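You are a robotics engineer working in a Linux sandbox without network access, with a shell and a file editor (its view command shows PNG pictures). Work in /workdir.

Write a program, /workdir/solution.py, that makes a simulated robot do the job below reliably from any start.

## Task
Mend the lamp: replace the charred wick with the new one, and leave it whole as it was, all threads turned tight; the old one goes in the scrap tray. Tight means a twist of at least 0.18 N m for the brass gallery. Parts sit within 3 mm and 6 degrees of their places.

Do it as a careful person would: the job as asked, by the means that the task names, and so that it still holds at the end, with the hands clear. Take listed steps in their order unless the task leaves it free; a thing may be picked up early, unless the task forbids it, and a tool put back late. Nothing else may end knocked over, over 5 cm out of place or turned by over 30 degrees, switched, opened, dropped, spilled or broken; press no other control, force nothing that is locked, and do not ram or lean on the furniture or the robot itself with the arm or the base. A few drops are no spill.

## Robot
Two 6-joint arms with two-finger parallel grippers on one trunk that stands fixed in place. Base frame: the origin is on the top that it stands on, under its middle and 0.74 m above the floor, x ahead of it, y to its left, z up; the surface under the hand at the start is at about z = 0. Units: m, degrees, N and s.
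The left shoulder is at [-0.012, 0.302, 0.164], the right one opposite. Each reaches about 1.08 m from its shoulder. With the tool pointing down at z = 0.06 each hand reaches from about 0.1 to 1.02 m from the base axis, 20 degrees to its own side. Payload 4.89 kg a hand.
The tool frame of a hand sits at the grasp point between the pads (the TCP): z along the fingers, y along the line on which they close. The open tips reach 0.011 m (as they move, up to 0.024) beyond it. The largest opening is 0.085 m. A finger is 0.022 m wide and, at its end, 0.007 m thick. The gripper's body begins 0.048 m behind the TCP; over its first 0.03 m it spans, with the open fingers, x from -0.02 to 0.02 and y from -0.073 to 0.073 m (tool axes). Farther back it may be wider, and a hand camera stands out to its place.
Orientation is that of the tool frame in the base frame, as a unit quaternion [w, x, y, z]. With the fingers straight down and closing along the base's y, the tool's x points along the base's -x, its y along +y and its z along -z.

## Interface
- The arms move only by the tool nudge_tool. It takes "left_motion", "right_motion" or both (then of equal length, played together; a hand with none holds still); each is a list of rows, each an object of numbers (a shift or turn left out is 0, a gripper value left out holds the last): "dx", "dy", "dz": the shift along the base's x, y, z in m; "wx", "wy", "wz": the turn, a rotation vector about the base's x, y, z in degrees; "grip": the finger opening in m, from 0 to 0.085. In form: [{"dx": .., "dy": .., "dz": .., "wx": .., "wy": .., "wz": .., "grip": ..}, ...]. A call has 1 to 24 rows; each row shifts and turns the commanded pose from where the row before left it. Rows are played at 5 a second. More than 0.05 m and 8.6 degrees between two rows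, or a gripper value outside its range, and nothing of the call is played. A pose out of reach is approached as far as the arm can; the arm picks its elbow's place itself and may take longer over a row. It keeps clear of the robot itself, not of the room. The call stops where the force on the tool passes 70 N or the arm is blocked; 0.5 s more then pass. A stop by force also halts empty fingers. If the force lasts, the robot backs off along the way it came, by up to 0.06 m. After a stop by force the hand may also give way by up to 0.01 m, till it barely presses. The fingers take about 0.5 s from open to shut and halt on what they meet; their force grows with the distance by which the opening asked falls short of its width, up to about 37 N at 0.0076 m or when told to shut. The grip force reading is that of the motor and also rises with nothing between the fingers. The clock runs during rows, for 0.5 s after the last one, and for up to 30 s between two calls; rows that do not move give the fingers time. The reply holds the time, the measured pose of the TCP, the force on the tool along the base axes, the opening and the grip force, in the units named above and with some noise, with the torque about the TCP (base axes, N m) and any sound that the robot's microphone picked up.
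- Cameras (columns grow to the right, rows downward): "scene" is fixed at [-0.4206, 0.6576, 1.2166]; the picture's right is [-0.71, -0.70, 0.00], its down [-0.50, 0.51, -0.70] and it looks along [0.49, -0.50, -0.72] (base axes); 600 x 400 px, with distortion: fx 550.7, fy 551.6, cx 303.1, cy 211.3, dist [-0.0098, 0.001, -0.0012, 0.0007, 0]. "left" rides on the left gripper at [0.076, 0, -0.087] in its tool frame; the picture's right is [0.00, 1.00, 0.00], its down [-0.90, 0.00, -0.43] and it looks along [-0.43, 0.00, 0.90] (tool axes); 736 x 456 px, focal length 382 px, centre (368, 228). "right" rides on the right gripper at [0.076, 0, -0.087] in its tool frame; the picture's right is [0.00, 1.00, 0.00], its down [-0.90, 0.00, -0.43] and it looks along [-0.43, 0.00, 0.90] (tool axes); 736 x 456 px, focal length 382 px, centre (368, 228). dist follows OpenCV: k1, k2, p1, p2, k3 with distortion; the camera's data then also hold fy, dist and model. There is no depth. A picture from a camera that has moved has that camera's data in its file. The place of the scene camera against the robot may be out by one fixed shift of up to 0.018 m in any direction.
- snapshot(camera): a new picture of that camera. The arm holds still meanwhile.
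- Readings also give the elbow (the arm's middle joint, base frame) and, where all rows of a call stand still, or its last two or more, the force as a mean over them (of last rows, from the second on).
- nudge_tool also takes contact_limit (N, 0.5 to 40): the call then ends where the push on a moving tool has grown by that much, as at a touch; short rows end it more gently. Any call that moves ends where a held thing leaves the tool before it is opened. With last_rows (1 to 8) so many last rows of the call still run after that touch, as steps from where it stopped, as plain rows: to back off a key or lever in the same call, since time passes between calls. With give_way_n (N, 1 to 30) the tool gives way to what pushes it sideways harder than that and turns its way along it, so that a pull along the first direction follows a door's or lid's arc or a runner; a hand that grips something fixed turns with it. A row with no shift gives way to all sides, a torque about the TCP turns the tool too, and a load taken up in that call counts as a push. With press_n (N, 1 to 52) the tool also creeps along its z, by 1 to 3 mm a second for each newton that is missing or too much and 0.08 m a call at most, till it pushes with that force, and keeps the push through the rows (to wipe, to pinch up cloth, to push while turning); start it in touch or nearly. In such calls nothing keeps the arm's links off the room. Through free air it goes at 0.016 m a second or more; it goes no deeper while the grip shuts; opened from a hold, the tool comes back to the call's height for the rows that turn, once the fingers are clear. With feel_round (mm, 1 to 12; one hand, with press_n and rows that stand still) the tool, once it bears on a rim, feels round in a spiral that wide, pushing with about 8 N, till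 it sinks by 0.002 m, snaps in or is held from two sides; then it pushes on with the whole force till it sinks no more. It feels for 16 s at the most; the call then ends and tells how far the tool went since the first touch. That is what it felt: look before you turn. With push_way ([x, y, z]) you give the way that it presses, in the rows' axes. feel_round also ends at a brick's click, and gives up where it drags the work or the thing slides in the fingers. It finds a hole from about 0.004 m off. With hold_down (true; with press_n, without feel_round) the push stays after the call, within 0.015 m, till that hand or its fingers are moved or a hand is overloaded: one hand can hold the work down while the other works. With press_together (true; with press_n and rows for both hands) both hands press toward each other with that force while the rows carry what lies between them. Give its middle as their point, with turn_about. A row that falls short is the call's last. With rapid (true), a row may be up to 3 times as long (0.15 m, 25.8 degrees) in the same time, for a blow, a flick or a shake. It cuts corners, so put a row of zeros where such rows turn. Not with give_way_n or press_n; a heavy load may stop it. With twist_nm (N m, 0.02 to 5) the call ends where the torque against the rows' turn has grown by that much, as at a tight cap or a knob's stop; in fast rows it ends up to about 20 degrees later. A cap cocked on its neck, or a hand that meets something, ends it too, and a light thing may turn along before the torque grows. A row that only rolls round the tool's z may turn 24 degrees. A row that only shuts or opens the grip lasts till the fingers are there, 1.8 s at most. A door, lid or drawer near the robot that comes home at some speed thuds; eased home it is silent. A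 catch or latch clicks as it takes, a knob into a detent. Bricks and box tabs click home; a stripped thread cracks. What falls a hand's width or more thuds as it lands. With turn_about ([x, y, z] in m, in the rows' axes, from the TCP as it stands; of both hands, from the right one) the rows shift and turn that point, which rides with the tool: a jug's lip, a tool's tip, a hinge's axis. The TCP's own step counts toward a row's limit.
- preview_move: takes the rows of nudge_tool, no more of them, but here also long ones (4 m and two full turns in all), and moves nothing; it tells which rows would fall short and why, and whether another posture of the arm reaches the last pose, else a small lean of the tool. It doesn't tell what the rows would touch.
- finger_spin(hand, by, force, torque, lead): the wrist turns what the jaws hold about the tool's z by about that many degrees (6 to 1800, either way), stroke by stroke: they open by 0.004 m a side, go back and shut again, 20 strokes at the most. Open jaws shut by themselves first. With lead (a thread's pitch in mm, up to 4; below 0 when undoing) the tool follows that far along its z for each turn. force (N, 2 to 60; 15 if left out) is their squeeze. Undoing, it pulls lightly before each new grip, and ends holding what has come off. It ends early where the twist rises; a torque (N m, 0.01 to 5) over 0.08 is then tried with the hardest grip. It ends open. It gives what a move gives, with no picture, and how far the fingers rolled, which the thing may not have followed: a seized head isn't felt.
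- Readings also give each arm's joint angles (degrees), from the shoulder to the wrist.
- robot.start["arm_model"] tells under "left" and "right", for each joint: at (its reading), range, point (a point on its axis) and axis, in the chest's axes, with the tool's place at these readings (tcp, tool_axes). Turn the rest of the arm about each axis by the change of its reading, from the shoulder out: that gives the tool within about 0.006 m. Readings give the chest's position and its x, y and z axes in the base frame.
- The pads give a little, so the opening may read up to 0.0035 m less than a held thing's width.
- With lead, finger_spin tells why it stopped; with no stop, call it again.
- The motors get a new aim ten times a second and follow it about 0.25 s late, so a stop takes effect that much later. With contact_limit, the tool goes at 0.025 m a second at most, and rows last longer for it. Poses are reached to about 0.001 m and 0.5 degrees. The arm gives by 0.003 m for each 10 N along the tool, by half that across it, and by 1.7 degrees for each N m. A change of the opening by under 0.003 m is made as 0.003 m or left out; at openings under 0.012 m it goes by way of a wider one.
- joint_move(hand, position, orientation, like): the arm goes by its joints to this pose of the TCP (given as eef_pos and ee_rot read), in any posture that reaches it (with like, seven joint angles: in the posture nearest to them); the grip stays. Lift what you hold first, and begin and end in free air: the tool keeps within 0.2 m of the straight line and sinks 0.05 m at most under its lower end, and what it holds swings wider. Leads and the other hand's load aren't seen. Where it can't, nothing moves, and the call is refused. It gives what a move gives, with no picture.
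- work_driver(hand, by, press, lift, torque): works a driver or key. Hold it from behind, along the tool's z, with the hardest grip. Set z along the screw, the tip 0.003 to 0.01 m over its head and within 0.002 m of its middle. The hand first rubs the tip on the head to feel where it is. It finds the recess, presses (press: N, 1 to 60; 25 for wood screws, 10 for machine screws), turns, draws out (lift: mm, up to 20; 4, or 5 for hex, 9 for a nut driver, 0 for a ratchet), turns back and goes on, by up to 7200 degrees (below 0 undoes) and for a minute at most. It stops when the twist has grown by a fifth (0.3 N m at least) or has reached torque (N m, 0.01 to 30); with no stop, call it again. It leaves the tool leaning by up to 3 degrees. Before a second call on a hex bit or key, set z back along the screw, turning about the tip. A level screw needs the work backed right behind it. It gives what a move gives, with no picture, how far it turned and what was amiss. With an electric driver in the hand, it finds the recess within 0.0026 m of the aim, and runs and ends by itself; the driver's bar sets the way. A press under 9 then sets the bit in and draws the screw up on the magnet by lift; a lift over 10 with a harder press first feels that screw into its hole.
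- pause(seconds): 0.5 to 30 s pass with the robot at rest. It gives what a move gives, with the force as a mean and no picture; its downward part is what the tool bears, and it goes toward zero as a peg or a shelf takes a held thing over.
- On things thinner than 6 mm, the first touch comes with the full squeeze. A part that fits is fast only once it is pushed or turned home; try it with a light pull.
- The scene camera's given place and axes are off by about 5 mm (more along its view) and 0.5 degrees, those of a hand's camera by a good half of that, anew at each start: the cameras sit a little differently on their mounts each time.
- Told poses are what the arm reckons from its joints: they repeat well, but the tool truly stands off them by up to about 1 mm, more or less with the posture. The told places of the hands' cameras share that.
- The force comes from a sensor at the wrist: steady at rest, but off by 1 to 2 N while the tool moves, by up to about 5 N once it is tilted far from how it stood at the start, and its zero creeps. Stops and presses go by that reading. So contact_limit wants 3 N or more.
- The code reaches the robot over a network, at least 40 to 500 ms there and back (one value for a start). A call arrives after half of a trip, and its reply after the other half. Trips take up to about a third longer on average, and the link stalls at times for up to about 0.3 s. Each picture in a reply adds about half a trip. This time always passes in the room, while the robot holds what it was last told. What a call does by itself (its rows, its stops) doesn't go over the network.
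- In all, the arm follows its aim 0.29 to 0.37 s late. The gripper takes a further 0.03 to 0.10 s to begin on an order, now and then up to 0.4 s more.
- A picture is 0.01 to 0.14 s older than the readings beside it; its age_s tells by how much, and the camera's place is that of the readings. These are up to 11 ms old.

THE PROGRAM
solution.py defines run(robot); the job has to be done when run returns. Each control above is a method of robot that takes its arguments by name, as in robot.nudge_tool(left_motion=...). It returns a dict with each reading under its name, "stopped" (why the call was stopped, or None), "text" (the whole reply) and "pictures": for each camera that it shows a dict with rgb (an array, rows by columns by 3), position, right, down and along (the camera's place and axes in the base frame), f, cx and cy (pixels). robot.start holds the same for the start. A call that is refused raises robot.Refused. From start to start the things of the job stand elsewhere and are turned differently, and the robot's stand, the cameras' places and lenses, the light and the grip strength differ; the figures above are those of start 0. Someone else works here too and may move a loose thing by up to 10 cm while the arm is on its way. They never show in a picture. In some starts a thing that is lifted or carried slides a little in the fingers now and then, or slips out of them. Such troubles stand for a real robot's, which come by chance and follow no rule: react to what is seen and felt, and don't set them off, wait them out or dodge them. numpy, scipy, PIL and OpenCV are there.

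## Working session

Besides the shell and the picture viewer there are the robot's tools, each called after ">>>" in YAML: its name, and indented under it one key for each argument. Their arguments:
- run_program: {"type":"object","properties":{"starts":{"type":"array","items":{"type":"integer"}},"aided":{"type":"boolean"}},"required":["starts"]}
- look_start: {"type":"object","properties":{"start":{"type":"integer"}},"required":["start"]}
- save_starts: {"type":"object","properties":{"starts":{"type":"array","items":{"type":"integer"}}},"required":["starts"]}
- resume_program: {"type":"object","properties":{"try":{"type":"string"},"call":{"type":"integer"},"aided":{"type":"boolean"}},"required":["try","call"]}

Start 0 reads:
time_s: 0.0
left_eef_pos: [0.4743, 0.0096, 0.4331]
left_ee_rot: [0.001, 0.0, 1.0, 0.002]
left_contact_force: [0.0, 0.0, 0.0]
left_ft_torque: [0.0, 0.0, 0.0]
left_opening: 0.0853
left_grip_force: 0.0
left_joint angles: [31.6, 11.9, 0.0, 64.0, 75.9, 90.2, 31.5]
left_elbow: [0.1308, 0.368, 0.58]
right_eef_pos: [0.3686, -0.4226, 0.4392]
right_ee_rot: [0.0, -0.001, 1.0, 0.001]
right_contact_force: [0.0, 0.0, 0.0]
right_ft_torque: [0.0, 0.0, 0.0]
right_opening: 0.0853
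right_grip_force: 0.1
right_joint angles: [-26.4, -26.5, 0.0, 96.1, 69.6, 89.9, -26.4]
right_elbow: [-0.1069, -0.3291, 0.544]
chest position: [-0.0001, -0.0, 0.1639]
chest axes: [[1.0, 0.0004, 0.0], [-0.0004, 1.0, 0.0], [0.0, 0.0, 1.0]]
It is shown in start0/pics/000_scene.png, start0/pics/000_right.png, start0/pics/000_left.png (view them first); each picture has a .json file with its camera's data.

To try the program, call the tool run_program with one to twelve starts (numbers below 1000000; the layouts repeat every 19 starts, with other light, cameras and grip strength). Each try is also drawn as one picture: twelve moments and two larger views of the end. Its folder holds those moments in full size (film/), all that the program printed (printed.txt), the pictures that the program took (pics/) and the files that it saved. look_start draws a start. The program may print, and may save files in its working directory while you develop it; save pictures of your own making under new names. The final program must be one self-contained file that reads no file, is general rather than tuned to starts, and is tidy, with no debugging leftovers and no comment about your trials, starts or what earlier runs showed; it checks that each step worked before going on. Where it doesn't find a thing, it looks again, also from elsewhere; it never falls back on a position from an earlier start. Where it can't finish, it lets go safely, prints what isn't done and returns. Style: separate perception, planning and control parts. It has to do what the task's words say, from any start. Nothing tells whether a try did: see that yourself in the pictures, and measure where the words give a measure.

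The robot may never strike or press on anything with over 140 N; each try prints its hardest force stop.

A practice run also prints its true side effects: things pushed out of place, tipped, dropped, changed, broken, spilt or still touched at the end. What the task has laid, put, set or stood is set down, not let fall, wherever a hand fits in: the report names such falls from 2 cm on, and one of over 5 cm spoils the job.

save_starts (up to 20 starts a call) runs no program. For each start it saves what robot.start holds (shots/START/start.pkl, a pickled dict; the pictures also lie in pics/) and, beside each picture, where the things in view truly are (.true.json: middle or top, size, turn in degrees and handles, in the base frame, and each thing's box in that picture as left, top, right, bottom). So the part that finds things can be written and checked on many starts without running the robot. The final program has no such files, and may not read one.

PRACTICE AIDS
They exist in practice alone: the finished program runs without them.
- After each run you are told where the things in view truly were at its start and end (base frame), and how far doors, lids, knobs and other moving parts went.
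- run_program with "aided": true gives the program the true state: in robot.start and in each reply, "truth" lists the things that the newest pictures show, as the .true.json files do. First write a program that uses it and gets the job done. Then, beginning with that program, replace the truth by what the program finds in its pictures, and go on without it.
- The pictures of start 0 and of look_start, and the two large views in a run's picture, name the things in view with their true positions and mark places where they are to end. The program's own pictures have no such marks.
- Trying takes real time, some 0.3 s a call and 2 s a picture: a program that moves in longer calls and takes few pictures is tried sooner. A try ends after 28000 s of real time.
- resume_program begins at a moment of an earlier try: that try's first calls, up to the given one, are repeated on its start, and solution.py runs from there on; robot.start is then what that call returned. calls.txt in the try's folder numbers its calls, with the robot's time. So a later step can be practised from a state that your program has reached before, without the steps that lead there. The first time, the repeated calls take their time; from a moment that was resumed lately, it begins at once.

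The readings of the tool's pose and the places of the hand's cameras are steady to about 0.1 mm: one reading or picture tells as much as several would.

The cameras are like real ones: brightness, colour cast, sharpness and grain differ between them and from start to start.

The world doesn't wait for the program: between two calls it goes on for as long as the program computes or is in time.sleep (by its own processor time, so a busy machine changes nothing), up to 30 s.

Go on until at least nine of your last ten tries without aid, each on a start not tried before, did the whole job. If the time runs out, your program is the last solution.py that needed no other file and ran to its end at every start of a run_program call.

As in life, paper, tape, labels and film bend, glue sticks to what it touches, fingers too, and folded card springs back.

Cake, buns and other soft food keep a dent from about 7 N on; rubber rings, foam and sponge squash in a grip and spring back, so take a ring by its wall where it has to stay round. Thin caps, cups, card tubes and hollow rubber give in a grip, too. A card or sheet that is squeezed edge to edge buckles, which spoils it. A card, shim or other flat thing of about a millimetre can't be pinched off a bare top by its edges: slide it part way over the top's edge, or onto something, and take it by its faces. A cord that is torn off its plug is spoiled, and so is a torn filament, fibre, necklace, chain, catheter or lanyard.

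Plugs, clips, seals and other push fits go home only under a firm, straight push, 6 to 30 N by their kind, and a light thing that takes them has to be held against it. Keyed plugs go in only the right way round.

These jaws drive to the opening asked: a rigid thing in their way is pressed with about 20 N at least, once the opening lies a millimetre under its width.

```bash
cd /workdir; ls -laR . | head -50; cat start0/pics/*.json
```

```text
.:
total 16
drwxr-xr-x  4 agent agent 4096 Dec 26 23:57 .
drwxr-xr-x 22 root  root  4096 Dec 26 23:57 ..
drwxr-xr-x  2 agent agent 4096 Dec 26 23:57 pics
drwxr-xr-x  3 agent agent 4096 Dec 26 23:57 start0

./pics:
total 8
drwxr-xr-x 2 agent agent 4096 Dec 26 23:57 .
drwxr-xr-x 4 agent agent 4096 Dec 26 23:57 ..

./start0:
total 12
drwxr-xr-x 3 agent agent 4096 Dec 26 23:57 .
drwxr-xr-x 4 agent agent 4096 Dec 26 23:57 ..
drwxr-xr-x 2 agent agent 4096 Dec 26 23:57 pics

./start0/pics:
total 1128
drwxr-xr-x 2 agent agent   4096 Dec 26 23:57 .
drwxr-xr-x 3 agent agent   4096 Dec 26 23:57 ..
-rw-r--r-- 1 agent agent    193 Jan  1  1970 000_left.json
-rw-r--r-- 1 agent agent 459352 Jan  1  1970 000_left.png
-rw-r--r-- 1 agent agent    194 Jan  1  1970 000_right.json
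-rw-r--r-- 1 agent agent 373140 Jan  1  1970 000_right.png
-rw-r--r-- 1 agent agent    278 Jan  1  1970 000_scene.json
-rw-r--r-- 1 agent agent 291895 Jan  1  1970 000_scene.png
{"position": [0.3967, 0.0094, 0.5199], "right": [-0.0002, 1.0, 0.0028], "down": [0.901, -0.001, 0.4339], "along": [0.4339, 0.0026, -0.901], "f": 381.7, "cx": 368.0, "cy": 228.0, "age_s": 0.124}{"position": [0.2917, -0.4229, 0.5261], "right": [-0.0017, 1.0, 0.001], "down": [0.9012, 0.0012, 0.4333], "along": [0.4333, 0.0016, -0.9012], "f": 381.7, "cx": 368.0, "cy": 228.0, "age_s": 0.09}{"position": [-0.4206, 0.6576, 1.2166], "right": [-0.7141, -0.7001, 0.0], "down": [-0.5027, 0.5128, -0.6959], "along": [0.4872, -0.4969, -0.7181], "f": 550.7, "cx": 303.1, "cy": 211.3, "fy": 551.6, "dist": [-0.0098, 0.001, -0.0012, 0.0007, 0], "model": "radial", "age_s": 0.126}
```

View /workdir/start0/pics/000_scene.png

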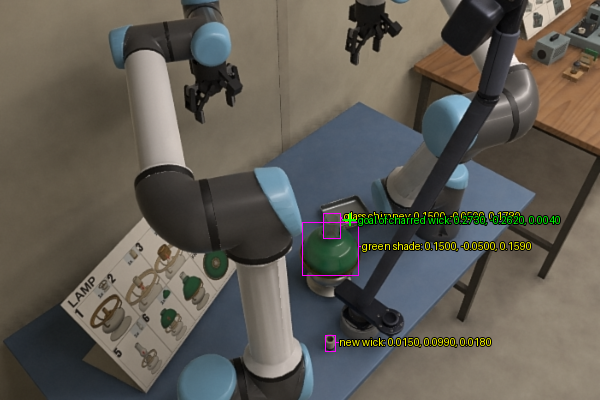

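View /workdir/start0/pics/000_right.png

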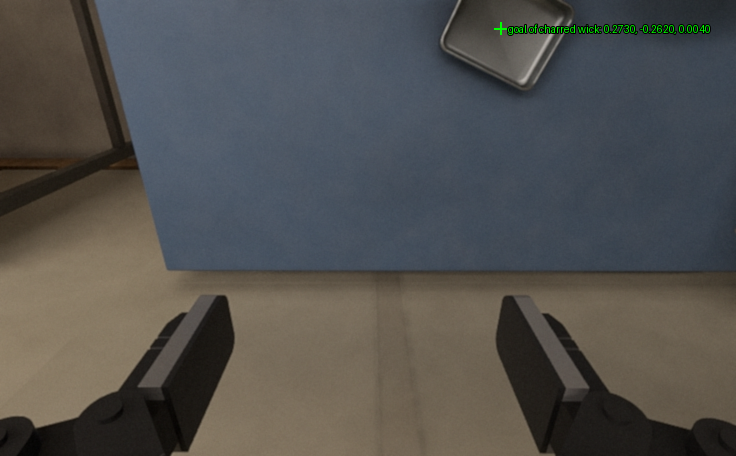

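View /workdir/start0/pics/000_left.png

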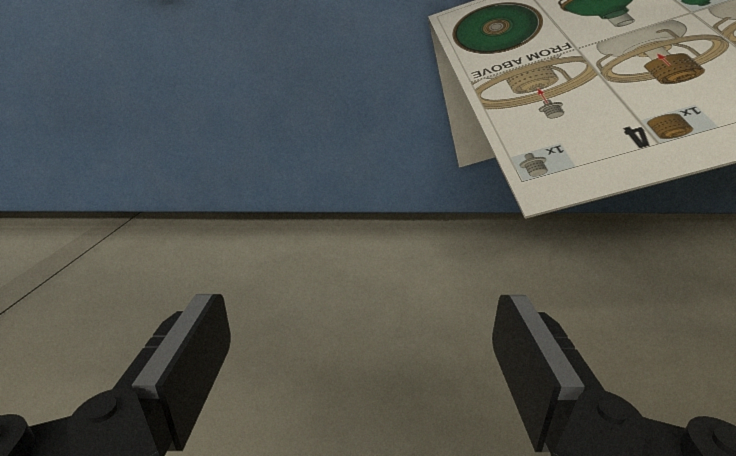

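>>> save_starts:
  starts: [0,1,2,3,4,5,6,7,8,9,10,11,12,13,14,15,16,17,18]

```text
shots/0: start.pkl, pics/000_scene.true.json, pics/000_right.true.json, pics/000_left.true.json
shots/1: start.pkl, pics/000_scene.true.json, pics/000_right.true.json, pics/000_left.true.json
shots/2: start.pkl, pics/000_scene.true.json, pics/000_right.true.json, pics/000_left.true.json
shots/3: start.pkl, pics/000_scene.true.json, pics/000_right.true.json, pics/000_left.true.json
shots/4: start.pkl, pics/000_scene.true.json, pics/000_right.true.json, pics/000_left.true.json
shots/5: start.pkl, pics/000_scene.true.json, pics/000_right.true.json, pics/000_left.true.json
shots/6: start.pkl, pics/000_scene.true.json, pics/000_right.true.json, pics/000_left.true.json
shots/7: start.pkl, pics/000_scene.true.json, pics/000_right.true.json, pics/000_left.true.json
shots/8: start.pkl, pics/000_scene.true.json, pics/000_right.true.json, pics/000_left.true.json
shots/9: start.pkl, pics/000_scene.true.json, pics/000_right.true.json, pics/000_left.true.json
shots/10: start.pkl, pics/000_scene.true.json, pics/000_right.true.json, pics/000_left.true.json
shots/11: start.pkl, pics/000_scene.true.json, pics/000_right.true.json, pics/000_left.true.json
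shots/12: start.pkl, pics/000_scene.true.json, pics/000_right.true.json, pics/000_left.true.json
shots/13: start.pkl, pics/000_scene.true.json, pics/000_right.true.json, pics/000_left.true.json
shots/14: start.pkl, pics/000_scene.true.json, pics/000_right.true.json, pics/000_left.true.json
shots/15: start.pkl, pics/000_scene.true.json, pics/000_right.true.json, pics/000_left.true.json
shots/16: start.pkl, pics/000_scene.true.json, pics/000_right.true.json, pics/000_left.true.json
shots/17: start.pkl, pics/000_scene.true.json, pics/000_right.true.json, pics/000_left.true.json
shots/18: start.pkl, pics/000_scene.true.json, pics/000_right.true.json, pics/000_left.true.json
```

```bash
cd /workdir; ls -R shots | head -40; nproc; free -g; python3 -c "import cv2, scipy, numpy; print(cv2.__version__, scipy.__version__, numpy.__version__)"; python3 --version; pip list 2>/dev/null
```

```text
shots:
0
1
10
11
12
13
14
15
16
17
18
2
3
4
5
6
7
8
9

shots/0:
pics
start.pkl

shots/0/pics:
000_left.json
000_left.png
000_left.true.json
000_right.json
000_right.png
000_right.true.json
000_scene.json
000_scene.png
000_scene.true.json

shots/1:
pics
start.pkl

2
               total        used        free      shared  buff/cache   available
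Mem:               3           0           3           0           0           3
Swap:              0           0           0
4.12.0 1.16.1 2.3.5
Python 3.13.15
```

```bash
cd /workdir; cat shots/0/pics/*.true.json; echo; python3 -c "
import pickle
d=pickle.load(open('shots/0/start.pkl','rb'))
for k,v in d.items():
    if k=='pictures':
        for c,p in v.items(): print(c,{a:(b if a!='rgb' else b.shape) for a,b in p.items()})
    else: print(k,repr(v))
"
python3 -c "
import json,pickle
for i in range(19):
    d=pickle.load(open(f'shots/{i}/start.pkl','rb'))
    print(i, d['left_eef_pos'], d['right_eef_pos'], d['pictures']['scene']['position'])
    for c in ['scene','left','right']:
        t=json.load(open(f'shots/{i}/pics/000_{c}.true.json'))
        print('   ',c,json.dumps(t)[:900])
"
```

```text
{"time_s": 0.0, "things": [{"name": "new wick", "centre": [0.015, 0.099, 0.018], "size": [0.024, 0.024, 0.036], "yaw": -57.0, "tilt": 0, "foot_top_z": [0.0, 0.036]}, {"name": "glass chimney", "centre": [0.15, -0.05, 0.178], "size": [0.06, 0.058, 0.135], "yaw": -90.0, "tilt": 0, "foot_top_z": [0.11, 0.245]}, {"name": "green shade", "centre": [0.15, -0.05, 0.159], "size": [0.144, 0.142, 0.088], "yaw": -90.0, "tilt": 0, "foot_top_z": [0.115, 0.203]}, {"name": "scrap tray", "top": [0.273, -0.262, 0.004], "size": [0.12, 0.09], "yaw": -114.0}]}{"time_s": 0.0, "things": [{"name": "new wick", "centre": [0.015, 0.099, 0.018], "size": [0.024, 0.024, 0.036], "yaw": -57.0, "tilt": 0, "foot_top_z": [0.0, 0.036]}, {"name": "glass chimney", "centre": [0.15, -0.05, 0.178], "size": [0.06, 0.058, 0.135], "yaw": -90.0, "tilt": 0, "foot_top_z": [0.11, 0.245]}, {"name": "green shade", "centre": [0.15, -0.05, 0.159], "size": [0.144, 0.142, 0.088], "yaw": -90.0, "tilt": 0, "foot_top_z": [0.115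, 0.203]}, {"name": "scrap tray", "top": [0.273, -0.262, 0.004], "size": [0.12, 0.09], "yaw": -114.0}]}{"time_s": 0.0, "things": [{"name": "new wick", "centre": [0.015, 0.099, 0.018], "size": [0.024, 0.024, 0.036], "yaw": -57.0, "tilt": 0, "foot_top_z": [0.0, 0.036], "box": [325, 335, 335, 351]}, {"name": "glass chimney", "centre": [0.15, -0.05, 0.178], "size": [0.06, 0.058, 0.135], "yaw": -90.0, "tilt": 0, "foot_top_z": [0.11, 0.245], "box": [323, 213, 340, 238]}, {"name": "green shade", "centre": [0.15, -0.05, 0.159], "size": [0.144, 0.142, 0.088], "yaw": -90.0, "tilt": 0, "foot_top_z": [0.115, 0.203], "box": [302, 222, 358, 275]}, {"name": "scrap tray", "top": [0.273, -0.262, 0.004], "size": [0.12, 0.09], "yaw": -114.0}]}
stopped None
text 'time_s: 0.0\nleft_eef_pos: [0.4743, 0.0096, 0.4331]\nleft_ee_rot: [0.001, 0.0, 1.0, 0.002]\nleft_contact_force: [0.0, 0.0, 0.0]\nleft_ft_torque: [0.0, 0.0, 0.0]\nleft_opening: 0.0853\nleft_grip_force: 0.0\nleft_joint angles: [31.6, 11.9, 0.0, 64.0, 75.9, 90.2, 31.5]\nleft_elbow: [0.1308, 0.368, 0.58]\nright_eef_pos: [0.3686, -0.4226, 0.4392]\nright_ee_rot: [0.0, -0.001, 1.0, 0.001]\nright_contact_force: [0.0, 0.0, 0.0]\nright_ft_torque: [0.0, 0.0, 0.0]\nright_opening: 0.0853\nright_grip_force: 0.1\nright_joint angles: [-26.4, -26.5, 0.0, 96.1, 69.6, 89.9, -26.4]\nright_elbow: [-0.1069, -0.3291, 0.544]\nchest position: [-0.0001, -0.0, 0.1639]\nchest axes: [[1.0, 0.0004, 0.0], [-0.0004, 1.0, 0.0], [0.0, 0.0, 1.0]]'
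time_s 0.0
left_eef_pos [0.4743, 0.0096, 0.4331]
left_ee_rot [0.001, 0.0, 1.0, 0.002]
left_contact_force [0.0, 0.0, 0.0]
left_ft_torque [0.0, 0.0, 0.0]
left_opening 0.0853
left_grip_force 0.0
left_joint angles [31.6, 11.9, 0.0, 64.0, 75.9, 90.2, 31.5]
left_elbow [0.1308, 0.368, 0.58]
right_eef_pos [0.3686, -0.4226, 0.4392]
right_ee_rot [0.0, -0.001, 1.0, 0.001]
right_contact_force [0.0, 0.0, 0.0]
right_ft_torque [0.0, 0.0, 0.0]
right_opening 0.0853
right_grip_force 0.1
right_joint angles [-26.4, -26.5, 0.0, 96.1, 69.6, 89.9, -26.4]
right_elbow [-0.1069, -0.3291, 0.544]
chest position [-0.0001, -0.0, 0.1639]
chest axes [[1.0, 0.0004, 0.0], [-0.0004, 1.0, 0.0], [0.0, 0.0, 1.0]]
scene {'position': array([-0.4206,  0.6576,  1.2166]), 'right': array([-0.7141, -0.7001,  0.    ]), 'down': array([-0.5027,  0.5128, -0.6959]), 'along': array([ 0.4872, -0.4969, -0.7181]), 'f': 550.7, 'cx': 303.1, 'cy': 211.3, 'fy': 551.6, 'dist': array([-0.0098,  0.001 , -0.0012,  0.0007,  0.    ]), 'model': 'radial', 'age_s': 0.126, 'rgb': (400, 600, 3)}
right {'position': array([ 0.2917, -0.4229,  0.5261]), 'right': array([-0.0017,  1.    ,  0.001 ]), 'down': array([0.9012, 0.0012, 0.4333]), 'along': array([ 0.4333,  0.0016, -0.9012]), 'f': 381.7, 'cx': 368.0, 'cy': 228.0, 'age_s': 0.09, 'rgb': (456, 736, 3)}
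left {'position': array([0.3967, 0.0094, 0.5199]), 'right': array([-2.0e-04,  1.0e+00,  2.8e-03]), 'down': array([ 0.901 , -0.001 ,  0.4339]), 'along': array([ 0.4339,  0.0026, -0.901 ]), 'f': 381.7, 'cx': 368.0, 'cy': 228.0, 'age_s': 0.124, 'rgb': (456, 736, 3)}
arm_model {'left': {'at': [31.56, 11.92, 0.0, 64.02, 75.93, 90.21, 31.51], 'range': [[-170.0, 170.0], [-95.0, 112.0], [0.0, 0.0], [2.0, 164.0], [-66.0, 273.0], [-170.0, 170.0], [-175.0, 175.0]], 'point': [[0.06, 0.42, 0.0], [-0.0122, 0.3024, 0.0], [-0.0122, 0.3024, 0.0], [0.1311, 0.3681, 0.4159], [0.4551, 0.1691, 0.5111], [0.3887, 0.0609, 0.5111], [0.474, 0.0089, 0.4111]], 'axis': [[0.0, 0.0, -1.0], [0.5233, 0.8521, 0.0], [0.0, 0.0, 0.0], [0.5233, 0.8521, 0.0], [-0.5233, -0.8521, 0.0], [0.8521, -0.5233, -0.0002], [-0.0017, -0.0032, 1.0]], 'slides': [False, False, False, False, False, False, False], 'tcp': [0.4743, 0.0093, 0.2691], 'tool_axes': [[-1.0, 0.0007, -0.0017], [0.0007, 1.0, 0.0032], [0.0017, 0.0032, -1.0]]}, 'right': {'at': [-26.36, -26.54, 0.0, 96.07, 69.55, 89.92, -26.39], 'range': [[-170.0, 170.0], [-95.0, 112.0], [0.0, 0.0], [2.0, 164.0], [-66.0, 273.0], [-170.0, 170.0], [-175.0, 175.0]], 'point': [[0.06, -0.42, 0.0], [0.1213, -0.2963, 0.0], [0.1213, -0.2963, 0.0], [-0.107, -0.3294, 0.3803], [0.222, -0.4925, 0.5173], [0.2784, -0.3787, 0.5173], [0.3681, -0.423, 0.4174]], 'axis': [[0.0, 0.0, 1.0], [0.4439, 0.8961, 0.0], [0.0, 0.0, 0.0], [0.4439, 0.8961, 0.0], [-0.4439, -0.8961, 0.0], [-0.8961, 0.4439, -0.0003], [0.0009, 0.0011, -1.0]], 'slides': [False, False, False, False, False, False, False], 'tcp': [0.3682, -0.4228, 0.2753], 'tool_axes': [[-1.0, -0.0006, -0.0009], [-0.0006, 1.0, 0.0011], [0.0009, 0.0011, -1.0]]}}
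0 [0.4743, 0.0096, 0.4331] [0.3686, -0.4226, 0.4392] [-0.4206  0.6576  1.2166]
    scene {"time_s": 0.0, "things": [{"name": "new wick", "centre": [0.015, 0.099, 0.018], "size": [0.024, 0.024, 0.036], "yaw": -57.0, "tilt": 0, "foot_top_z": [0.0, 0.036], "box": [325, 335, 335, 351]}, {"name": "glass chimney", "centre": [0.15, -0.05, 0.178], "size": [0.06, 0.058, 0.135], "yaw": -90.0, "tilt": 0, "foot_top_z": [0.11, 0.245], "box": [323, 213, 340, 238]}, {"name": "green shade", "centre": [0.15, -0.05, 0.159], "size": [0.144, 0.142, 0.088], "yaw": -90.0, "tilt": 0, "foot_top_z": [0.115, 0.203], "box": [302, 222, 358, 275]}, {"name": "scrap tray", "top": [0.273, -0.262, 0.004], "size": [0.12, 0.09], "yaw": -114.0}]}
    left {"time_s": 0.0, "things": [{"name": "new wick", "centre": [0.015, 0.099, 0.018], "size": [0.024, 0.024, 0.036], "yaw": -57.0, "tilt": 0, "foot_top_z": [0.0, 0.036]}, {"name": "glass chimney", "centre": [0.15, -0.05, 0.178], "size": [0.06, 0.058, 0.135], "yaw": -90.0, "tilt": 0, "foot_top_z": [0.11, 0.245]}, {"name": "green shade", "centre": [0.15, -0.05, 0.159], "size": [0.144, 0.142, 0.088], "yaw": -90.0, "tilt": 0, "foot_top_z": [0.115, 0.203]}, {"name": "scrap tray", "top": [0.273, -0.262, 0.004], "size": [0.12, 0.09], "yaw": -114.0}]}
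    right {"time_s": 0.0, "things": [{"name": "new wick", "centre": [0.015, 0.099, 0.018], "size": [0.024, 0.024, 0.036], "yaw": -57.0, "tilt": 0, "foot_top_z": [0.0, 0.036]}, {"name": "glass chimney", "centre": [0.15, -0.05, 0.178], "size": [0.06, 0.058, 0.135], "yaw": -90.0, "tilt": 0, "foot_top_z": [0.11, 0.245]}, {"name": "green shade", "centre": [0.15, -0.05, 0.159], "size": [0.144, 0.142, 0.088], "yaw": -90.0, "tilt": 0, "foot_top_z": [0.115, 0.203]}, {"name": "scrap tray", "top": [0.273, -0.262, 0.004], "size": [0.12, 0.09], "yaw": -114.0}]}
1 [0.5196, 0.2113, 0.3609] [0.4477, -0.1603, 0.4194] [-0.0836 -0.0026  0.828 ]
    scene {"time_s": 0.0, "things": [{"name": "new wick", "centre": [0.269, 0.144, 0.018], "size": [0.024, 0.024, 0.036], "yaw": 140.0, "tilt": 0, "foot_top_z": [0.0, 0.036], "box": [250, 230, 259, 242]}, {"name": "glass chimney", "centre": [0.15, 0.0, 0.178], "size": [0.06, 0.058, 0.135], "yaw": -90.0, "tilt": 0, "foot_top_z": [0.11, 0.245], "box": [291, 234, 310, 258]}, {"name": "green shade", "centre": [0.15, 0.0, 0.159], "size": [0.144, 0.142, 0.088], "yaw": -90.0, "tilt": 0, "foot_top_z": [0.115, 0.203], "box": [274, 233, 327, 287]}, {"name": "scrap tray", "top": [0.264, -0.187, 0.004], "size": [0.12, 0.09], "yaw": -120.0}, {"name": "leaflet", "centre": [0.444, 0.34, 0.133], "size": [0.42, 0.193, 0.265], "yaw": -96.0, "tilt": 0, "foot_top_z": [0.0, 0.265], "box": [105, 122, 265, 222]}]}
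    left {"time_s": 0.0, "things": [{"name": "new wick", "centre": [0.269, 0.144, 0.018], "size": [0.024, 0.024, 0.036], "yaw": 140.0, "tilt": 0, "foot_top_z": [0.0, 0.036]}, {"name": "glass chimney", "centre": [0.15, 0.0, 0.178], "size": [0.06, 0.058, 0.135], "yaw": -90.0, "tilt": 0, "foot_top_z": [0.11, 0.245]}, {"name": "green shade", "centre": [0.15, 0.0, 0.159], "size": [0.144, 0.142, 0.088], "yaw": -90.0, "tilt": 0, "foot_top_z": [0.115, 0.203]}, {"name": "scrap tray", "top": [0.264, -0.187, 0.004], "size": [0.12, 0.09], "yaw": -120.0}, {"name": "leaflet", "centre": [0.444, 0.34, 0.133], "size": [0.42, 0.193, 0.265], "yaw": -96.0, "tilt": 0, "foot_top_z": [0.0, 0.265], "box": [180, 0, 736, 184]}]}
    right {"time_s": 0.0, "things": [{"name": "new wick", "centre": [0.269, 0.144, 0.018], "size": [0.024, 0.024, 0.036], "yaw": 140.0, "tilt": 0, "foot_top_z": [0.0, 0.036]}, {"name": "glass chimney", "centre": [0.15, 0.0, 0.178], "size": [0.06, 0.058, 0.135], "yaw": -90.0, "tilt": 0, "foot_top_z": [0.11, 0.245]}, {"name": "green shade", "centre": [0.15, 0.0, 0.159], "size": [0.144, 0.142, 0.088], "yaw": -90.0, "tilt": 0, "foot_top_z": [0.115, 0.203]}, {"name": "scrap tray", "top": [0.264, -0.187, 0.004], "size": [0.12, 0.09], "yaw": -120.0}, {"name": "leaflet", "centre": [0.444, 0.34, 0.133], "size": [0.42, 0.193, 0.265], "yaw": -96.0, "tilt": 0, "foot_top_z": [0.0, 0.265], "box": [572, 5, 736, 182]}]}
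2 [0.3921, 0.4518, 0.41] [0.386, 0.0447, 0.4113] [-0.0964  0.0054  0.8181]
    scene {"time_s": 0.0, "things": [{"name": "new wick", "centre": [0.224, 0.214, 0.018], "size": [0.024, 0.024, 0.036], "yaw": 58.0, "tilt": 0, "foot_top_z": [0.0, 0.036], "box": [244, 198, 253, 209]}, {"name": "glass chimney", "centre": [0.15, 0.1, 0.178], "size": [0.06, 0.058, 0.135], "yaw": -90.0, "tilt": 0, "foot_top_z": [0.11, 0.245], "box": [264, 192, 283, 215]}, {"name": "green shade", "centre": [0.15, 0.1, 0.159], "size": [0.144, 0.142, 0.088], "yaw": -90.0, "tilt": 0, "foot_top_z": [0.115, 0.203], "box": [252, 192, 302, 242]}, {"name": "scrap tray", "top": [0.278, -0.103, 0.004], "size": [0.12, 0.09], "yaw": -94.0}, {"name": "leaflet", "centre": [0.406, 0.441, 0.133], "size": [0.42, 0.193, 0.265], "yaw": -89.0, "tilt": 0, "foot_top_z": [0.0, 0.265], "box": [93, 82, 257, 181]}, {"name": "oil lamp font", "centre": [0.15, 0.1, 0.065], "size": [0.156, 0.154, 0.13], "yaw": -90.0, "tilt": 0, 
    left {"time_s": 0.0, "things": [{"name": "new wick", "centre": [0.224, 0.214, 0.018], "size": [0.024, 0.024, 0.036], "yaw": 58.0, "tilt": 0, "foot_top_z": [0.0, 0.036]}, {"name": "glass chimney", "centre": [0.15, 0.1, 0.178], "size": [0.06, 0.058, 0.135], "yaw": -90.0, "tilt": 0, "foot_top_z": [0.11, 0.245]}, {"name": "green shade", "centre": [0.15, 0.1, 0.159], "size": [0.144, 0.142, 0.088], "yaw": -90.0, "tilt": 0, "foot_top_z": [0.115, 0.203]}, {"name": "scrap tray", "top": [0.278, -0.103, 0.004], "size": [0.12, 0.09], "yaw": -94.0}, {"name": "leaflet", "centre": [0.406, 0.441, 0.133], "size": [0.42, 0.193, 0.265], "yaw": -89.0, "tilt": 0, "foot_top_z": [0.0, 0.265], "box": [58, 33, 656, 283]}, {"name": "oil lamp font", "centre": [0.15, 0.1, 0.065], "size": [0.156, 0.154, 0.13], "yaw": -90.0, "tilt":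 0, "foot_top_z": [0.0, 0.13]}, {"name": "scrap tray", "centre": [0.278, -0.103, 0.013], "s
    right {"time_s": 0.0, "things": [{"name": "new wick", "centre": [0.224, 0.214, 0.018], "size": [0.024, 0.024, 0.036], "yaw": 58.0, "tilt": 0, "foot_top_z": [0.0, 0.036]}, {"name": "glass chimney", "centre": [0.15, 0.1, 0.178], "size": [0.06, 0.058, 0.135], "yaw": -90.0, "tilt": 0, "foot_top_z": [0.11, 0.245]}, {"name": "green shade", "centre": [0.15, 0.1, 0.159], "size": [0.144, 0.142, 0.088], "yaw": -90.0, "tilt": 0, "foot_top_z": [0.115, 0.203]}, {"name": "scrap tray", "top": [0.278, -0.103, 0.004], "size": [0.12, 0.09], "yaw": -94.0}, {"name": "leaflet", "centre": [0.406, 0.441, 0.133], "size": [0.42, 0.193, 0.265], "yaw": -89.0, "tilt": 0, "foot_top_z": [0.0, 0.265], "box": [503, 48, 736, 288]}, {"name": "oil lamp font", "centre": [0.15, 0.1, 0.065], "size": [0.156, 0.154, 0.13], "yaw": -90.0, "tilt": 0, "foot_top_z": [0.0, 0.13]}, {"name": "scrap tray", "centre": [0.278, -0.103, 0.013], "
3 [0.4117, 0.5408, 0.3399] [0.3883, 0.0193, 0.4364] [-0.1003 -0.0059  0.8157]
    scene {"time_s": 0.0, "things": [{"name": "new wick", "centre": [0.203, 0.273, 0.018], "size": [0.024, 0.024, 0.036], "yaw": 72.0, "tilt": 0, "foot_top_z": [0.0, 0.036], "box": [167, 210, 182, 222]}, {"name": "glass chimney", "centre": [0.15, 0.1, 0.178], "size": [0.06, 0.058, 0.135], "yaw": -90.0, "tilt": 0, "foot_top_z": [0.11, 0.245], "box": [213, 185, 241, 215]}, {"name": "green shade", "centre": [0.15, 0.1, 0.159], "size": [0.144, 0.142, 0.088], "yaw": -90.0, "tilt": 0, "foot_top_z": [0.115, 0.203], "box": [202, 184, 270, 249]}, {"name": "brass gallery", "centre": [0.15, 0.1, 0.107], "size": [0.054, 0.054, 0.042], "yaw": -90.0, "tilt": 0, "foot_top_z": [0.085, 0.128], "box": [225, 204, 239, 215]}, {"name":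 "scrap tray", "top": [0.09, -0.191, 0.004], "size": [0.12, 0.09], "yaw": -80.0}, {"name": "leaflet", "centre": [0.411, 0.447, 0.133], "size": [0.42, 0.193, 0.265], "yaw": -93.0, "tilt":
    left {"time_s": 0.0, "things": [{"name": "new wick", "centre": [0.203, 0.273, 0.018], "size": [0.024, 0.024, 0.036], "yaw": 72.0, "tilt": 0, "foot_top_z": [0.0, 0.036]}, {"name": "glass chimney", "centre": [0.15, 0.1, 0.178], "size": [0.06, 0.058, 0.135], "yaw": -90.0, "tilt": 0, "foot_top_z": [0.11, 0.245]}, {"name": "green shade", "centre": [0.15, 0.1, 0.159], "size": [0.144, 0.142, 0.088], "yaw": -90.0, "tilt": 0, "foot_top_z": [0.115, 0.203]}, {"name": "brass gallery", "centre": [0.15, 0.1, 0.107], "size": [0.054, 0.054, 0.042], "yaw": -90.0, "tilt": 0, "foot_top_z": [0.085, 0.128]}, {"name": "scrap tray", "top": [0.09, -0.191, 0.004], "size": [0.12, 0.09], "yaw": -80.0}, {"name": "leaflet", "centre": [0.411, 0.447, 0.133], "size": [0.42, 0.193, 0.265], "yaw": -93.0, "tilt": 0, "foot_top_z": [0.0, 0.265], "box": [0, 7, 572, 330]}]}
    right {"time_s": 0.0, "things": [{"name": "new wick", "centre": [0.203, 0.273, 0.018], "size": [0.024, 0.024, 0.036], "yaw": 72.0, "tilt": 0, "foot_top_z": [0.0, 0.036]}, {"name": "glass chimney", "centre": [0.15, 0.1, 0.178], "size": [0.06, 0.058, 0.135], "yaw": -90.0, "tilt": 0, "foot_top_z": [0.11, 0.245]}, {"name": "green shade", "centre": [0.15, 0.1, 0.159], "size": [0.144, 0.142, 0.088], "yaw": -90.0, "tilt": 0, "foot_top_z": [0.115, 0.203]}, {"name": "brass gallery", "centre": [0.15, 0.1, 0.107], "size": [0.054, 0.054, 0.042], "yaw": -90.0, "tilt": 0, "foot_top_z": [0.085, 0.128]}, {"name": "scrap tray", "top": [0.09, -0.191, 0.004], "size": [0.12, 0.09], "yaw": -80.0}, {"name": "leaflet", "centre": [0.411, 0.447, 0.133], "size": [0.42, 0.193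, 0.265], "yaw": -93.0, "tilt": 0, "foot_top_z": [0.0, 0.265], "box": [518, 35, 736, 256]}]}
< truncated lines 43-80 >
...5], "yaw": -90.0, "tilt": 0, "foot_top_z": [0.11, 0.245], "box": [319, 237, 338, 261]}, {"name": "green shade", "centre": [0.15, -0.05, 0.159], "size": [0.144, 0.142, 0.088], "yaw": -90.0, "tilt": 0, "foot_top_z": [0.115, 0.203], "box": [300, 236, 352, 287]}, {"name": "scrap tray", "top": [0.302, -0.237, 0.004], "size": [0.12, 0.09], "yaw": -78.0}, {"name": "leaflet", "centre": [0.435, 0.148, 0.133], "size": [0.42, 0.193, 0.265], "yaw": -93.0, "tilt": 0, "foot_top_z": [0.0, 0.265], "box": [198, 127, 336, 223]}, {"name": "scrap tray", "centre": [0.302, -0.237, 0.013], "size": [0.13, 0.1, 0.025], "yaw": -78.0, "tilt"
    left {"time_s": 0.0, "things": [{"name": "new wick", "centre": [0.277, 0.13, 0.018], "size": [0.024, 0.024, 0.036], "yaw": 179.0, "tilt": 0, "foot_top_z": [0.0, 0.036]}, {"name": "glass chimney", "centre": [0.15, -0.05, 0.178], "size": [0.06, 0.058, 0.135], "yaw": -90.0, "tilt": 0, "foot_top_z": [0.11, 0.245]}, {"name": "green shade", "centre": [0.15, -0.05, 0.159], "size": [0.144, 0.142, 0.088], "yaw": -90.0, "tilt": 0, "foot_top_z": [0.115, 0.203]}, {"name": "scrap tray", "top": [0.302, -0.237, 0.004], "size": [0.12, 0.09], "yaw": -78.0}, {"name": "leaflet", "centre": [0.435, 0.148, 0.133], "size": [0.42, 0.193, 0.265], "yaw": -93.0, "tilt": 0, "foot_top_z": [0.0, 0.265], "box": [130, 0, 736, 105]}, {"name": "scrap tray", "centre": [0.302, -0.237, 0.013], "size": [0.13, 0.1, 0.025], "yaw": -78.0, "tilt": 0, "foot_top_z": [0.0, 0.025]}]}
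    right {"time_s": 0.0, "things": [{"name": "new wick", "centre": [0.277, 0.13, 0.018], "size": [0.024, 0.024, 0.036], "yaw": 179.0, "tilt": 0, "foot_top_z": [0.0, 0.036]}, {"name": "glass chimney", "centre": [0.15, -0.05, 0.178], "size": [0.06, 0.058, 0.135], "yaw": -90.0, "tilt": 0, "foot_top_z": [0.11, 0.245]}, {"name": "green shade", "centre": [0.15, -0.05, 0.159], "size": [0.144, 0.142, 0.088], "yaw": -90.0, "tilt": 0, "foot_top_z": [0.115, 0.203]}, {"name": "scrap tray", "top": [0.302, -0.237, 0.004], "size": [0.12, 0.09], "yaw": -78.0}, {"name": "leaflet", "centre": [0.435, 0.148, 0.133], "size": [0.42, 0.193, 0.265], "yaw": -93.0, "tilt": 0, "foot_top_z": [0.0, 0.265], "box": [682, 0, 736, 132]}, {"name": "scrap tray", "centre": [0.302, -0.237, 0.013], "size": [0.13, 0.1, 0.025], "yaw": -78.0, "tilt": 0, "foot_top_z": [0.0, 0.025]}]}
14 [0.5218, 0.6111, 0.3991] [0.3874, 0.0256, 0.3541] [-0.1027 -0.0127  0.8149]
    scene {"time_s": 0.0, "things": [{"name": "new wick", "centre": [0.001, 0.195, 0.018], "size": [0.024, 0.024, 0.036], "yaw": -7.0, "tilt": 0, "foot_top_z": [0.0, 0.036], "box": [211, 279, 224, 289]}, {"name": "glass chimney", "centre": [0.15, 0.1, 0.178], "size": [0.06, 0.058, 0.135], "yaw": -90.0, "tilt": 0, "foot_top_z": [0.11, 0.245], "box": [215, 181, 241, 208]}, {"name": "green shade", "centre": [0.15, 0.1, 0.159], "size": [0.144, 0.142, 0.088], "yaw": -90.0, "tilt": 0, "foot_top_z": [0.115, 0.203], "box": [206, 180, 269, 240]}, {"name": "brass gallery", "centre": [0.15, 0.1, 0.107], "size": [0.054, 0.054, 0.042], "yaw": -90.0, "tilt": 0, "foot_top_z": [0.085, 0.128], "box": [226, 198, 241, 208]}, {"name": "scrap tray", "top": [0.084, -0.196, 0.004], "size": [0.12, 0.09], "yaw": -121.0}, {"name": "leaflet", "centre": [0.448, 0.265, 0.133], "size":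 [0.42, 0.193, 0.265], "yaw": -104.0, "til
    left {"time_s": 0.0, "things": [{"name": "new wick", "centre": [0.001, 0.195, 0.018], "size": [0.024, 0.024, 0.036], "yaw": -7.0, "tilt": 0, "foot_top_z": [0.0, 0.036]}, {"name": "glass chimney", "centre": [0.15, 0.1, 0.178], "size": [0.06, 0.058, 0.135], "yaw": -90.0, "tilt": 0, "foot_top_z": [0.11, 0.245]}, {"name": "green shade", "centre": [0.15, 0.1, 0.159], "size": [0.144, 0.142, 0.088], "yaw": -90.0, "tilt": 0, "foot_top_z": [0.115, 0.203]}, {"name": "brass gallery", "centre": [0.15, 0.1, 0.107], "size": [0.054, 0.054, 0.042], "yaw": -90.0, "tilt": 0, "foot_top_z": [0.085, 0.128]}, {"name": "scrap tray", "top": [0.084, -0.196, 0.004], "size": [0.12, 0.09], "yaw": -121.0}, {"name": "leaflet", "centre": [0.448, 0.265, 0.133], "size": [0.42, 0.193, 0.265], "yaw": -104.0, "tilt": 0, "foot_top_z": [0.0, 0.265], "box": [0, 0, 258, 235]}, {"name": "oil lamp font", "centre": [0.15, 0.1, 0.065],
    right {"time_s": 0.0, "things": [{"name": "new wick", "centre": [0.001, 0.195, 0.018], "size": [0.024, 0.024, 0.036], "yaw": -7.0, "tilt": 0, "foot_top_z": [0.0, 0.036]}, {"name": "glass chimney", "centre": [0.15, 0.1, 0.178], "size": [0.06, 0.058, 0.135], "yaw": -90.0, "tilt": 0, "foot_top_z": [0.11, 0.245]}, {"name": "green shade", "centre": [0.15, 0.1, 0.159], "size": [0.144, 0.142, 0.088], "yaw": -90.0, "tilt": 0, "foot_top_z": [0.115, 0.203]}, {"name": "brass gallery", "centre": [0.15, 0.1, 0.107], "size": [0.054, 0.054, 0.042], "yaw": -90.0, "tilt": 0, "foot_top_z": [0.085, 0.128]}, {"name": "scrap tray", "top": [0.084, -0.196, 0.004], "size": [0.12, 0.09], "yaw": -121.0}, {"name": "leaflet", "centre": [0.448, 0.265, 0.133], "size": [0.42, 0.193, 0.265], "yaw": -104.0, "tilt": 0, "foot_top_z": [0.0, 0.265], "box": [377, 45, 736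, 385]}, {"name": "oil lamp font", "centre": [0.15, 0.1, 0.06
15 [0.4674, 0.3112, 0.444] [0.4671, -0.0838, 0.3485] [-0.0797 -0.0102  0.8322]
    scene {"time_s": 0.0, "things": [{"name": "new wick", "centre": [0.171, 0.179, 0.018], "size": [0.024, 0.024, 0.036], "yaw": -125.0, "tilt": 0, "foot_top_z": [0.0, 0.036], "box": [224, 288, 234, 299]}, {"name": "glass chimney", "centre": [0.15, 0.05, 0.178], "size": [0.06, 0.058, 0.135], "yaw": -90.0, "tilt": 0, "foot_top_z": [0.11, 0.245], "box": [253, 261, 273, 285]}, {"name": "green shade", "centre": [0.15, 0.05, 0.159], "size": [0.144, 0.142, 0.088], "yaw": -90.0, "tilt": 0, "foot_top_z": [0.115, 0.203], "box": [240, 259, 294, 313]}, {"name": "scrap tray", "top": [0.148, -0.177, 0.004], "size": [0.12, 0.09], "yaw": -95.0}, {"name": "leaflet", "centre": [0.482, 0.333, 0.133], "size": [0.42, 0.193, 0.265], "yaw": -89.0, "tilt": 0, "foot_top_z": [0.0, 0.265], "box": [86, 147, 248, 247]}]}
    left {"time_s": 0.0, "things": [{"name": "new wick", "centre": [0.171, 0.179, 0.018], "size": [0.024, 0.024, 0.036], "yaw": -125.0, "tilt": 0, "foot_top_z": [0.0, 0.036]}, {"name": "glass chimney", "centre": [0.15, 0.05, 0.178], "size": [0.06, 0.058, 0.135], "yaw": -90.0, "tilt": 0, "foot_top_z": [0.11, 0.245]}, {"name": "green shade", "centre": [0.15, 0.05, 0.159], "size": [0.144, 0.142, 0.088], "yaw": -90.0, "tilt": 0, "foot_top_z": [0.115, 0.203]}, {"name": "scrap tray", "top": [0.148, -0.177, 0.004], "size": [0.12, 0.09], "yaw": -95.0}, {"name": "leaflet", "centre": [0.482, 0.333, 0.133], "size": [0.42, 0.193, 0.265], "yaw": -89.0, "tilt": 0, "foot_top_z": [0.0, 0.265], "box": [130, 37, 663, 256]}]}
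    right {"time_s": 0.0, "things": [{"name": "new wick", "centre": [0.171, 0.179, 0.018], "size": [0.024, 0.024, 0.036], "yaw": -125.0, "tilt": 0, "foot_top_z": [0.0, 0.036]}, {"name": "glass chimney", "centre": [0.15, 0.05, 0.178], "size": [0.06, 0.058, 0.135], "yaw": -90.0, "tilt": 0, "foot_top_z": [0.11, 0.245]}, {"name": "green shade", "centre": [0.15, 0.05, 0.159], "size": [0.144, 0.142, 0.088], "yaw": -90.0, "tilt": 0, "foot_top_z": [0.115, 0.203]}, {"name": "scrap tray", "top": [0.148, -0.177, 0.004], "size": [0.12, 0.09], "yaw": -95.0}, {"name": "leaflet", "centre": [0.482, 0.333, 0.133], "size": [0.42, 0.193, 0.265], "yaw": -89.0, "tilt": 0, "foot_top_z": [0.0, 0.265], "box": [536, 39, 736, 338]}]}
16 [0.5117, 0.23, 0.3371] [0.5131, -0.282, 0.3367] [-0.1015 -0.0348  0.8211]
    scene {"time_s": 0.0, "things": [{"name": "new wick", "centre": [0.303, -0.018, 0.018], "size": [0.024, 0.024, 0.036], "yaw": -85.0, "tilt": 0, "foot_top_z": [0.0, 0.036], "box": [227, 208, 237, 218]}, {"name": "glass chimney", "centre": [0.15, 0.05, 0.178], "size": [0.06, 0.058, 0.135], "yaw": -90.0, "tilt": 0, "foot_top_z": [0.11, 0.245], "box": [199, 232, 224, 255]}, {"name": "green shade", "centre": [0.15, 0.05, 0.159], "size": [0.144, 0.142, 0.088], "yaw": -90.0, "tilt": 0, "foot_top_z": [0.115, 0.203], "box": [194, 228, 250, 282]}, {"name": "scrap tray", "top": [0.201, -0.174, 0.004], "size": [0.12, 0.09], "yaw": -107.0}, {"name": "leaflet", "centre": [0.357, 0.436, 0.133], "size": [0.42, 0.193, 0.265], "yaw": -91.0, "tilt": 0, "foot_top_z": [0.0, 0.265], "box": [-17, 183, 167, 329]}]}
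    left {"time_s": 0.0, "things": [{"name": "new wick", "centre": [0.303, -0.018, 0.018], "size": [0.024, 0.024, 0.036], "yaw": -85.0, "tilt": 0, "foot_top_z": [0.0, 0.036]}, {"name": "glass chimney", "centre": [0.15, 0.05, 0.178], "size": [0.06, 0.058, 0.135], "yaw": -90.0, "tilt": 0, "foot_top_z": [0.11, 0.245]}, {"name": "green shade", "centre": [0.15, 0.05, 0.159], "size": [0.144, 0.142, 0.088], "yaw": -90.0, "tilt": 0, "foot_top_z": [0.115, 0.203]}, {"name": "scrap tray", "top": [0.201, -0.174, 0.004], "size": [0.12, 0.09], "yaw": -107.0}, {"name": "leaflet", "centre": [0.357, 0.436, 0.133], "size": [0.42, 0.193, 0.265], "yaw": -91.0, "tilt": 0, "foot_top_z": [0.0, 0.265], "box": [365, 0, 736, 69]}]}
    right {"time_s": 0.0, "things": [{"name": "new wick", "centre": [0.303, -0.018, 0.018], "size": [0.024, 0.024, 0.036], "yaw": -85.0, "tilt": 0, "foot_top_z": [0.0, 0.036]}, {"name": "glass chimney", "centre": [0.15, 0.05, 0.178], "size": [0.06, 0.058, 0.135], "yaw": -90.0, "tilt": 0, "foot_top_z": [0.11, 0.245]}, {"name": "green shade", "centre": [0.15, 0.05, 0.159], "size": [0.144, 0.142, 0.088], "yaw": -90.0, "tilt": 0, "foot_top_z": [0.115, 0.203]}, {"name": "scrap tray", "top": [0.201, -0.174, 0.004], "size": [0.12, 0.09], "yaw": -107.0}, {"name": "leaflet", "centre": [0.357, 0.436, 0.133], "size": [0.42, 0.193, 0.265], "yaw": -91.0, "tilt": 0, "foot_top_z": [0.0, 0.265]}]}
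17 [0.4709, 0.5738, 0.3634] [0.3833, 0.0612, 0.3146] [-0.1015  0.0077  0.8151]
    scene {"time_s": 0.0, "things": [{"name": "glass chimney", "centre": [0.15, 0.1, 0.178], "size": [0.06, 0.058, 0.135], "yaw": -90.0, "tilt": 0, "foot_top_z": [0.11, 0.245], "box": [262, 171, 283, 197]}, {"name": "green shade", "centre": [0.15, 0.1, 0.159], "size": [0.144, 0.142, 0.088], "yaw": -90.0, "tilt": 0, "foot_top_z": [0.115, 0.203], "box": [248, 172, 304, 227]}, {"name": "scrap tray", "top": [0.085, -0.183, 0.004], "size": [0.12, 0.09], "yaw": -84.0}, {"name": "leaflet", "centre": [0.397, 0.399, 0.133], "size": [0.42, 0.193, 0.265], "yaw": -81.0, "tilt": 0, "foot_top_z": [0.0, 0.265], "box": [139, 50, 267, 158]}, {"name": "oil lamp font", "centre": [0.15, 0.1, 0.065], "size": [0.156, 0.154, 0.13], "yaw": -90.0, "tilt": 0, "foot_top_z": [0.0, 0.13], "box": [246, 172, 306, 233]}]}
    left {"time_s": 0.0, "things": [{"name": "glass chimney", "centre": [0.15, 0.1, 0.178], "size": [0.06, 0.058, 0.135], "yaw": -90.0, "tilt": 0, "foot_top_z": [0.11, 0.245]}, {"name": "green shade", "centre": [0.15, 0.1, 0.159], "size": [0.144, 0.142, 0.088], "yaw": -90.0, "tilt": 0, "foot_top_z": [0.115, 0.203]}, {"name": "scrap tray", "top": [0.085, -0.183, 0.004], "size": [0.12, 0.09], "yaw": -84.0}, {"name": "leaflet", "centre": [0.397, 0.399, 0.133], "size": [0.42, 0.193, 0.265], "yaw": -81.0, "tilt": 0, "foot_top_z": [0.0, 0.265], "box": [0, 0, 453, 183]}, {"name": "oil lamp font", "centre": [0.15, 0.1, 0.065], "size": [0.156, 0.154, 0.13], "yaw": -90.0, "tilt": 0, "foot_top_z": [0.0, 0.13]}]}
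    right {"time_s": 0.0, "things": [{"name": "glass chimney", "centre": [0.15, 0.1, 0.178], "size": [0.06, 0.058, 0.135], "yaw": -90.0, "tilt": 0, "foot_top_z": [0.11, 0.245]}, {"name": "green shade", "centre": [0.15, 0.1, 0.159], "size": [0.144, 0.142, 0.088], "yaw": -90.0, "tilt": 0, "foot_top_z": [0.115, 0.203]}, {"name": "scrap tray", "top": [0.085, -0.183, 0.004], "size": [0.12, 0.09], "yaw": -84.0}, {"name": "leaflet", "centre": [0.397, 0.399, 0.133], "size": [0.42, 0.193, 0.265], "yaw": -81.0, "tilt": 0, "foot_top_z": [0.0, 0.265], "box": [485, 31, 736, 394]}, {"name": "oil lamp font", "centre": [0.15, 0.1, 0.065], "size": [0.156, 0.154, 0.13], "yaw": -90.0, "tilt": 0, "foot_top_z": [0.0, 0.13]}]}
18 [0.4157, 0.4806, 0.3351] [0.3884, -0.0095, 0.3714] [-0.0885  0.0149  0.8251]
    scene {"time_s": 0.0, "things": [{"name": "new wick", "centre": [0.14, 0.224, 0.018], "size": [0.024, 0.024, 0.036], "yaw": 83.0, "tilt": 0, "foot_top_z": [0.0, 0.036], "box": [250, 243, 261, 255]}, {"name": "glass chimney", "centre": [0.15, 0.1, 0.178], "size": [0.06, 0.058, 0.135], "yaw": -90.0, "tilt": 0, "foot_top_z": [0.11, 0.245], "box": [284, 216, 302, 240]}, {"name": "green shade", "centre": [0.15, 0.1, 0.159], "size": [0.144, 0.142, 0.088], "yaw": -90.0, "tilt": 0, "foot_top_z": [0.115, 0.203], "box": [268, 216, 320, 268]}, {"name": "scrap tray", "top": [0.242, -0.18, 0.004], "size": [0.12, 0.09], "yaw": -121.0}, {"name": "leaflet", "centre": [0.423, 0.358, 0.133], "size": [0.42, 0.193, 0.265], "yaw": -93.0, "tilt": 0, "foot_top_z": [0.0, 0.265], "box": [165, 92, 304, 206]}, {"name": "oil lamp font", "centre": [0.15, 0.1, 0.065], "size": [0.156, 0.154, 0.13], "yaw": -90.0, "tilt": 0, 
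    left {"time_s": 0.0, "things": [{"name": "new wick", "centre": [0.14, 0.224, 0.018], "size": [0.024, 0.024, 0.036], "yaw": 83.0, "tilt": 0, "foot_top_z": [0.0, 0.036]}, {"name": "glass chimney", "centre": [0.15, 0.1, 0.178], "size": [0.06, 0.058, 0.135], "yaw": -90.0, "tilt": 0, "foot_top_z": [0.11, 0.245]}, {"name": "green shade", "centre": [0.15, 0.1, 0.159], "size": [0.144, 0.142, 0.088], "yaw": -90.0, "tilt": 0, "foot_top_z": [0.115, 0.203]}, {"name": "scrap tray", "top": [0.242, -0.18, 0.004], "size": [0.12, 0.09], "yaw": -121.0}, {"name": "leaflet", "centre": [0.423, 0.358, 0.133], "size": [0.42, 0.193, 0.265], "yaw": -93.0, "tilt": 0, "foot_top_z": [0.0, 0.265], "box": [0, 16, 505, 346]}, {"name": "oil lamp font", "centre": [0.15, 0.1, 0.065], "size": [0.156, 0.154, 0.13], "yaw": -90.0, "tilt": 0, "foot_top_z": [0.0, 0.13]}, {"name": "scrap tray", "centre": [0.242, -0.18, 0.013], "size
    right {"time_s": 0.0, "things": [{"name": "new wick", "centre": [0.14, 0.224, 0.018], "size": [0.024, 0.024, 0.036], "yaw": 83.0, "tilt": 0, "foot_top_z": [0.0, 0.036]}, {"name": "glass chimney", "centre": [0.15, 0.1, 0.178], "size": [0.06, 0.058, 0.135], "yaw": -90.0, "tilt": 0, "foot_top_z": [0.11, 0.245]}, {"name": "green shade", "centre": [0.15, 0.1, 0.159], "size": [0.144, 0.142, 0.088], "yaw": -90.0, "tilt": 0, "foot_top_z": [0.115, 0.203]}, {"name": "scrap tray", "top": [0.242, -0.18, 0.004], "size": [0.12, 0.09], "yaw": -121.0}, {"name": "leaflet", "centre": [0.423, 0.358, 0.133], "size": [0.42, 0.193, 0.265], "yaw": -93.0, "tilt": 0, "foot_top_z": [0.0, 0.265], "box": [485, 53, 736, 327]}, {"name": "oil lamp font", "centre": [0.15, 0.1, 0.065], "size": [0.156, 0.154, 0.13], "yaw": -90.0, "tilt": 0, "foot_top_z": [0.0, 0.13]}, {"name": "scrap tray", "centre": [0.242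, -0.18, 0.013], "si
```

```bash
cd /workdir; mkdir -p viz; python3 -c "
import cv2,numpy as np
ims=[cv2.imread(f'shots/{i}/pics/000_scene.png') for i in range(19)]
for i,im in enumerate(ims): cv2.putText(im,str(i),(5,25),0,0.9,(0,255,255),2)
print([im.shape for im in ims])
ims=[cv2.resize(im,(600,400)) for im in ims]
ims+=[ims[0]*0]*5
for k in range(3):
    s=ims[k*9:k*9+9]
    s+= [ims[0]*0]*(9-len(s))
    cv2.imwrite(f'viz/scenes{k}.png',np.vstack([np.hstack(s[r*3:r*3+3]) for r in range(3)]))
"
```

```text
[(400, 600, 3), (400, 600, 3), (400, 600, 3), (400, 600, 3), (400, 600, 3), (400, 600, 3), (400, 600, 3), (400, 600, 3), (400, 600, 3), (400, 600, 3), (400, 600, 3), (400, 600, 3), (400, 600, 3), (400, 600, 3), (400, 600, 3), (400, 600, 3), (400, 600, 3), (400, 600, 3), (400, 600, 3)]
```

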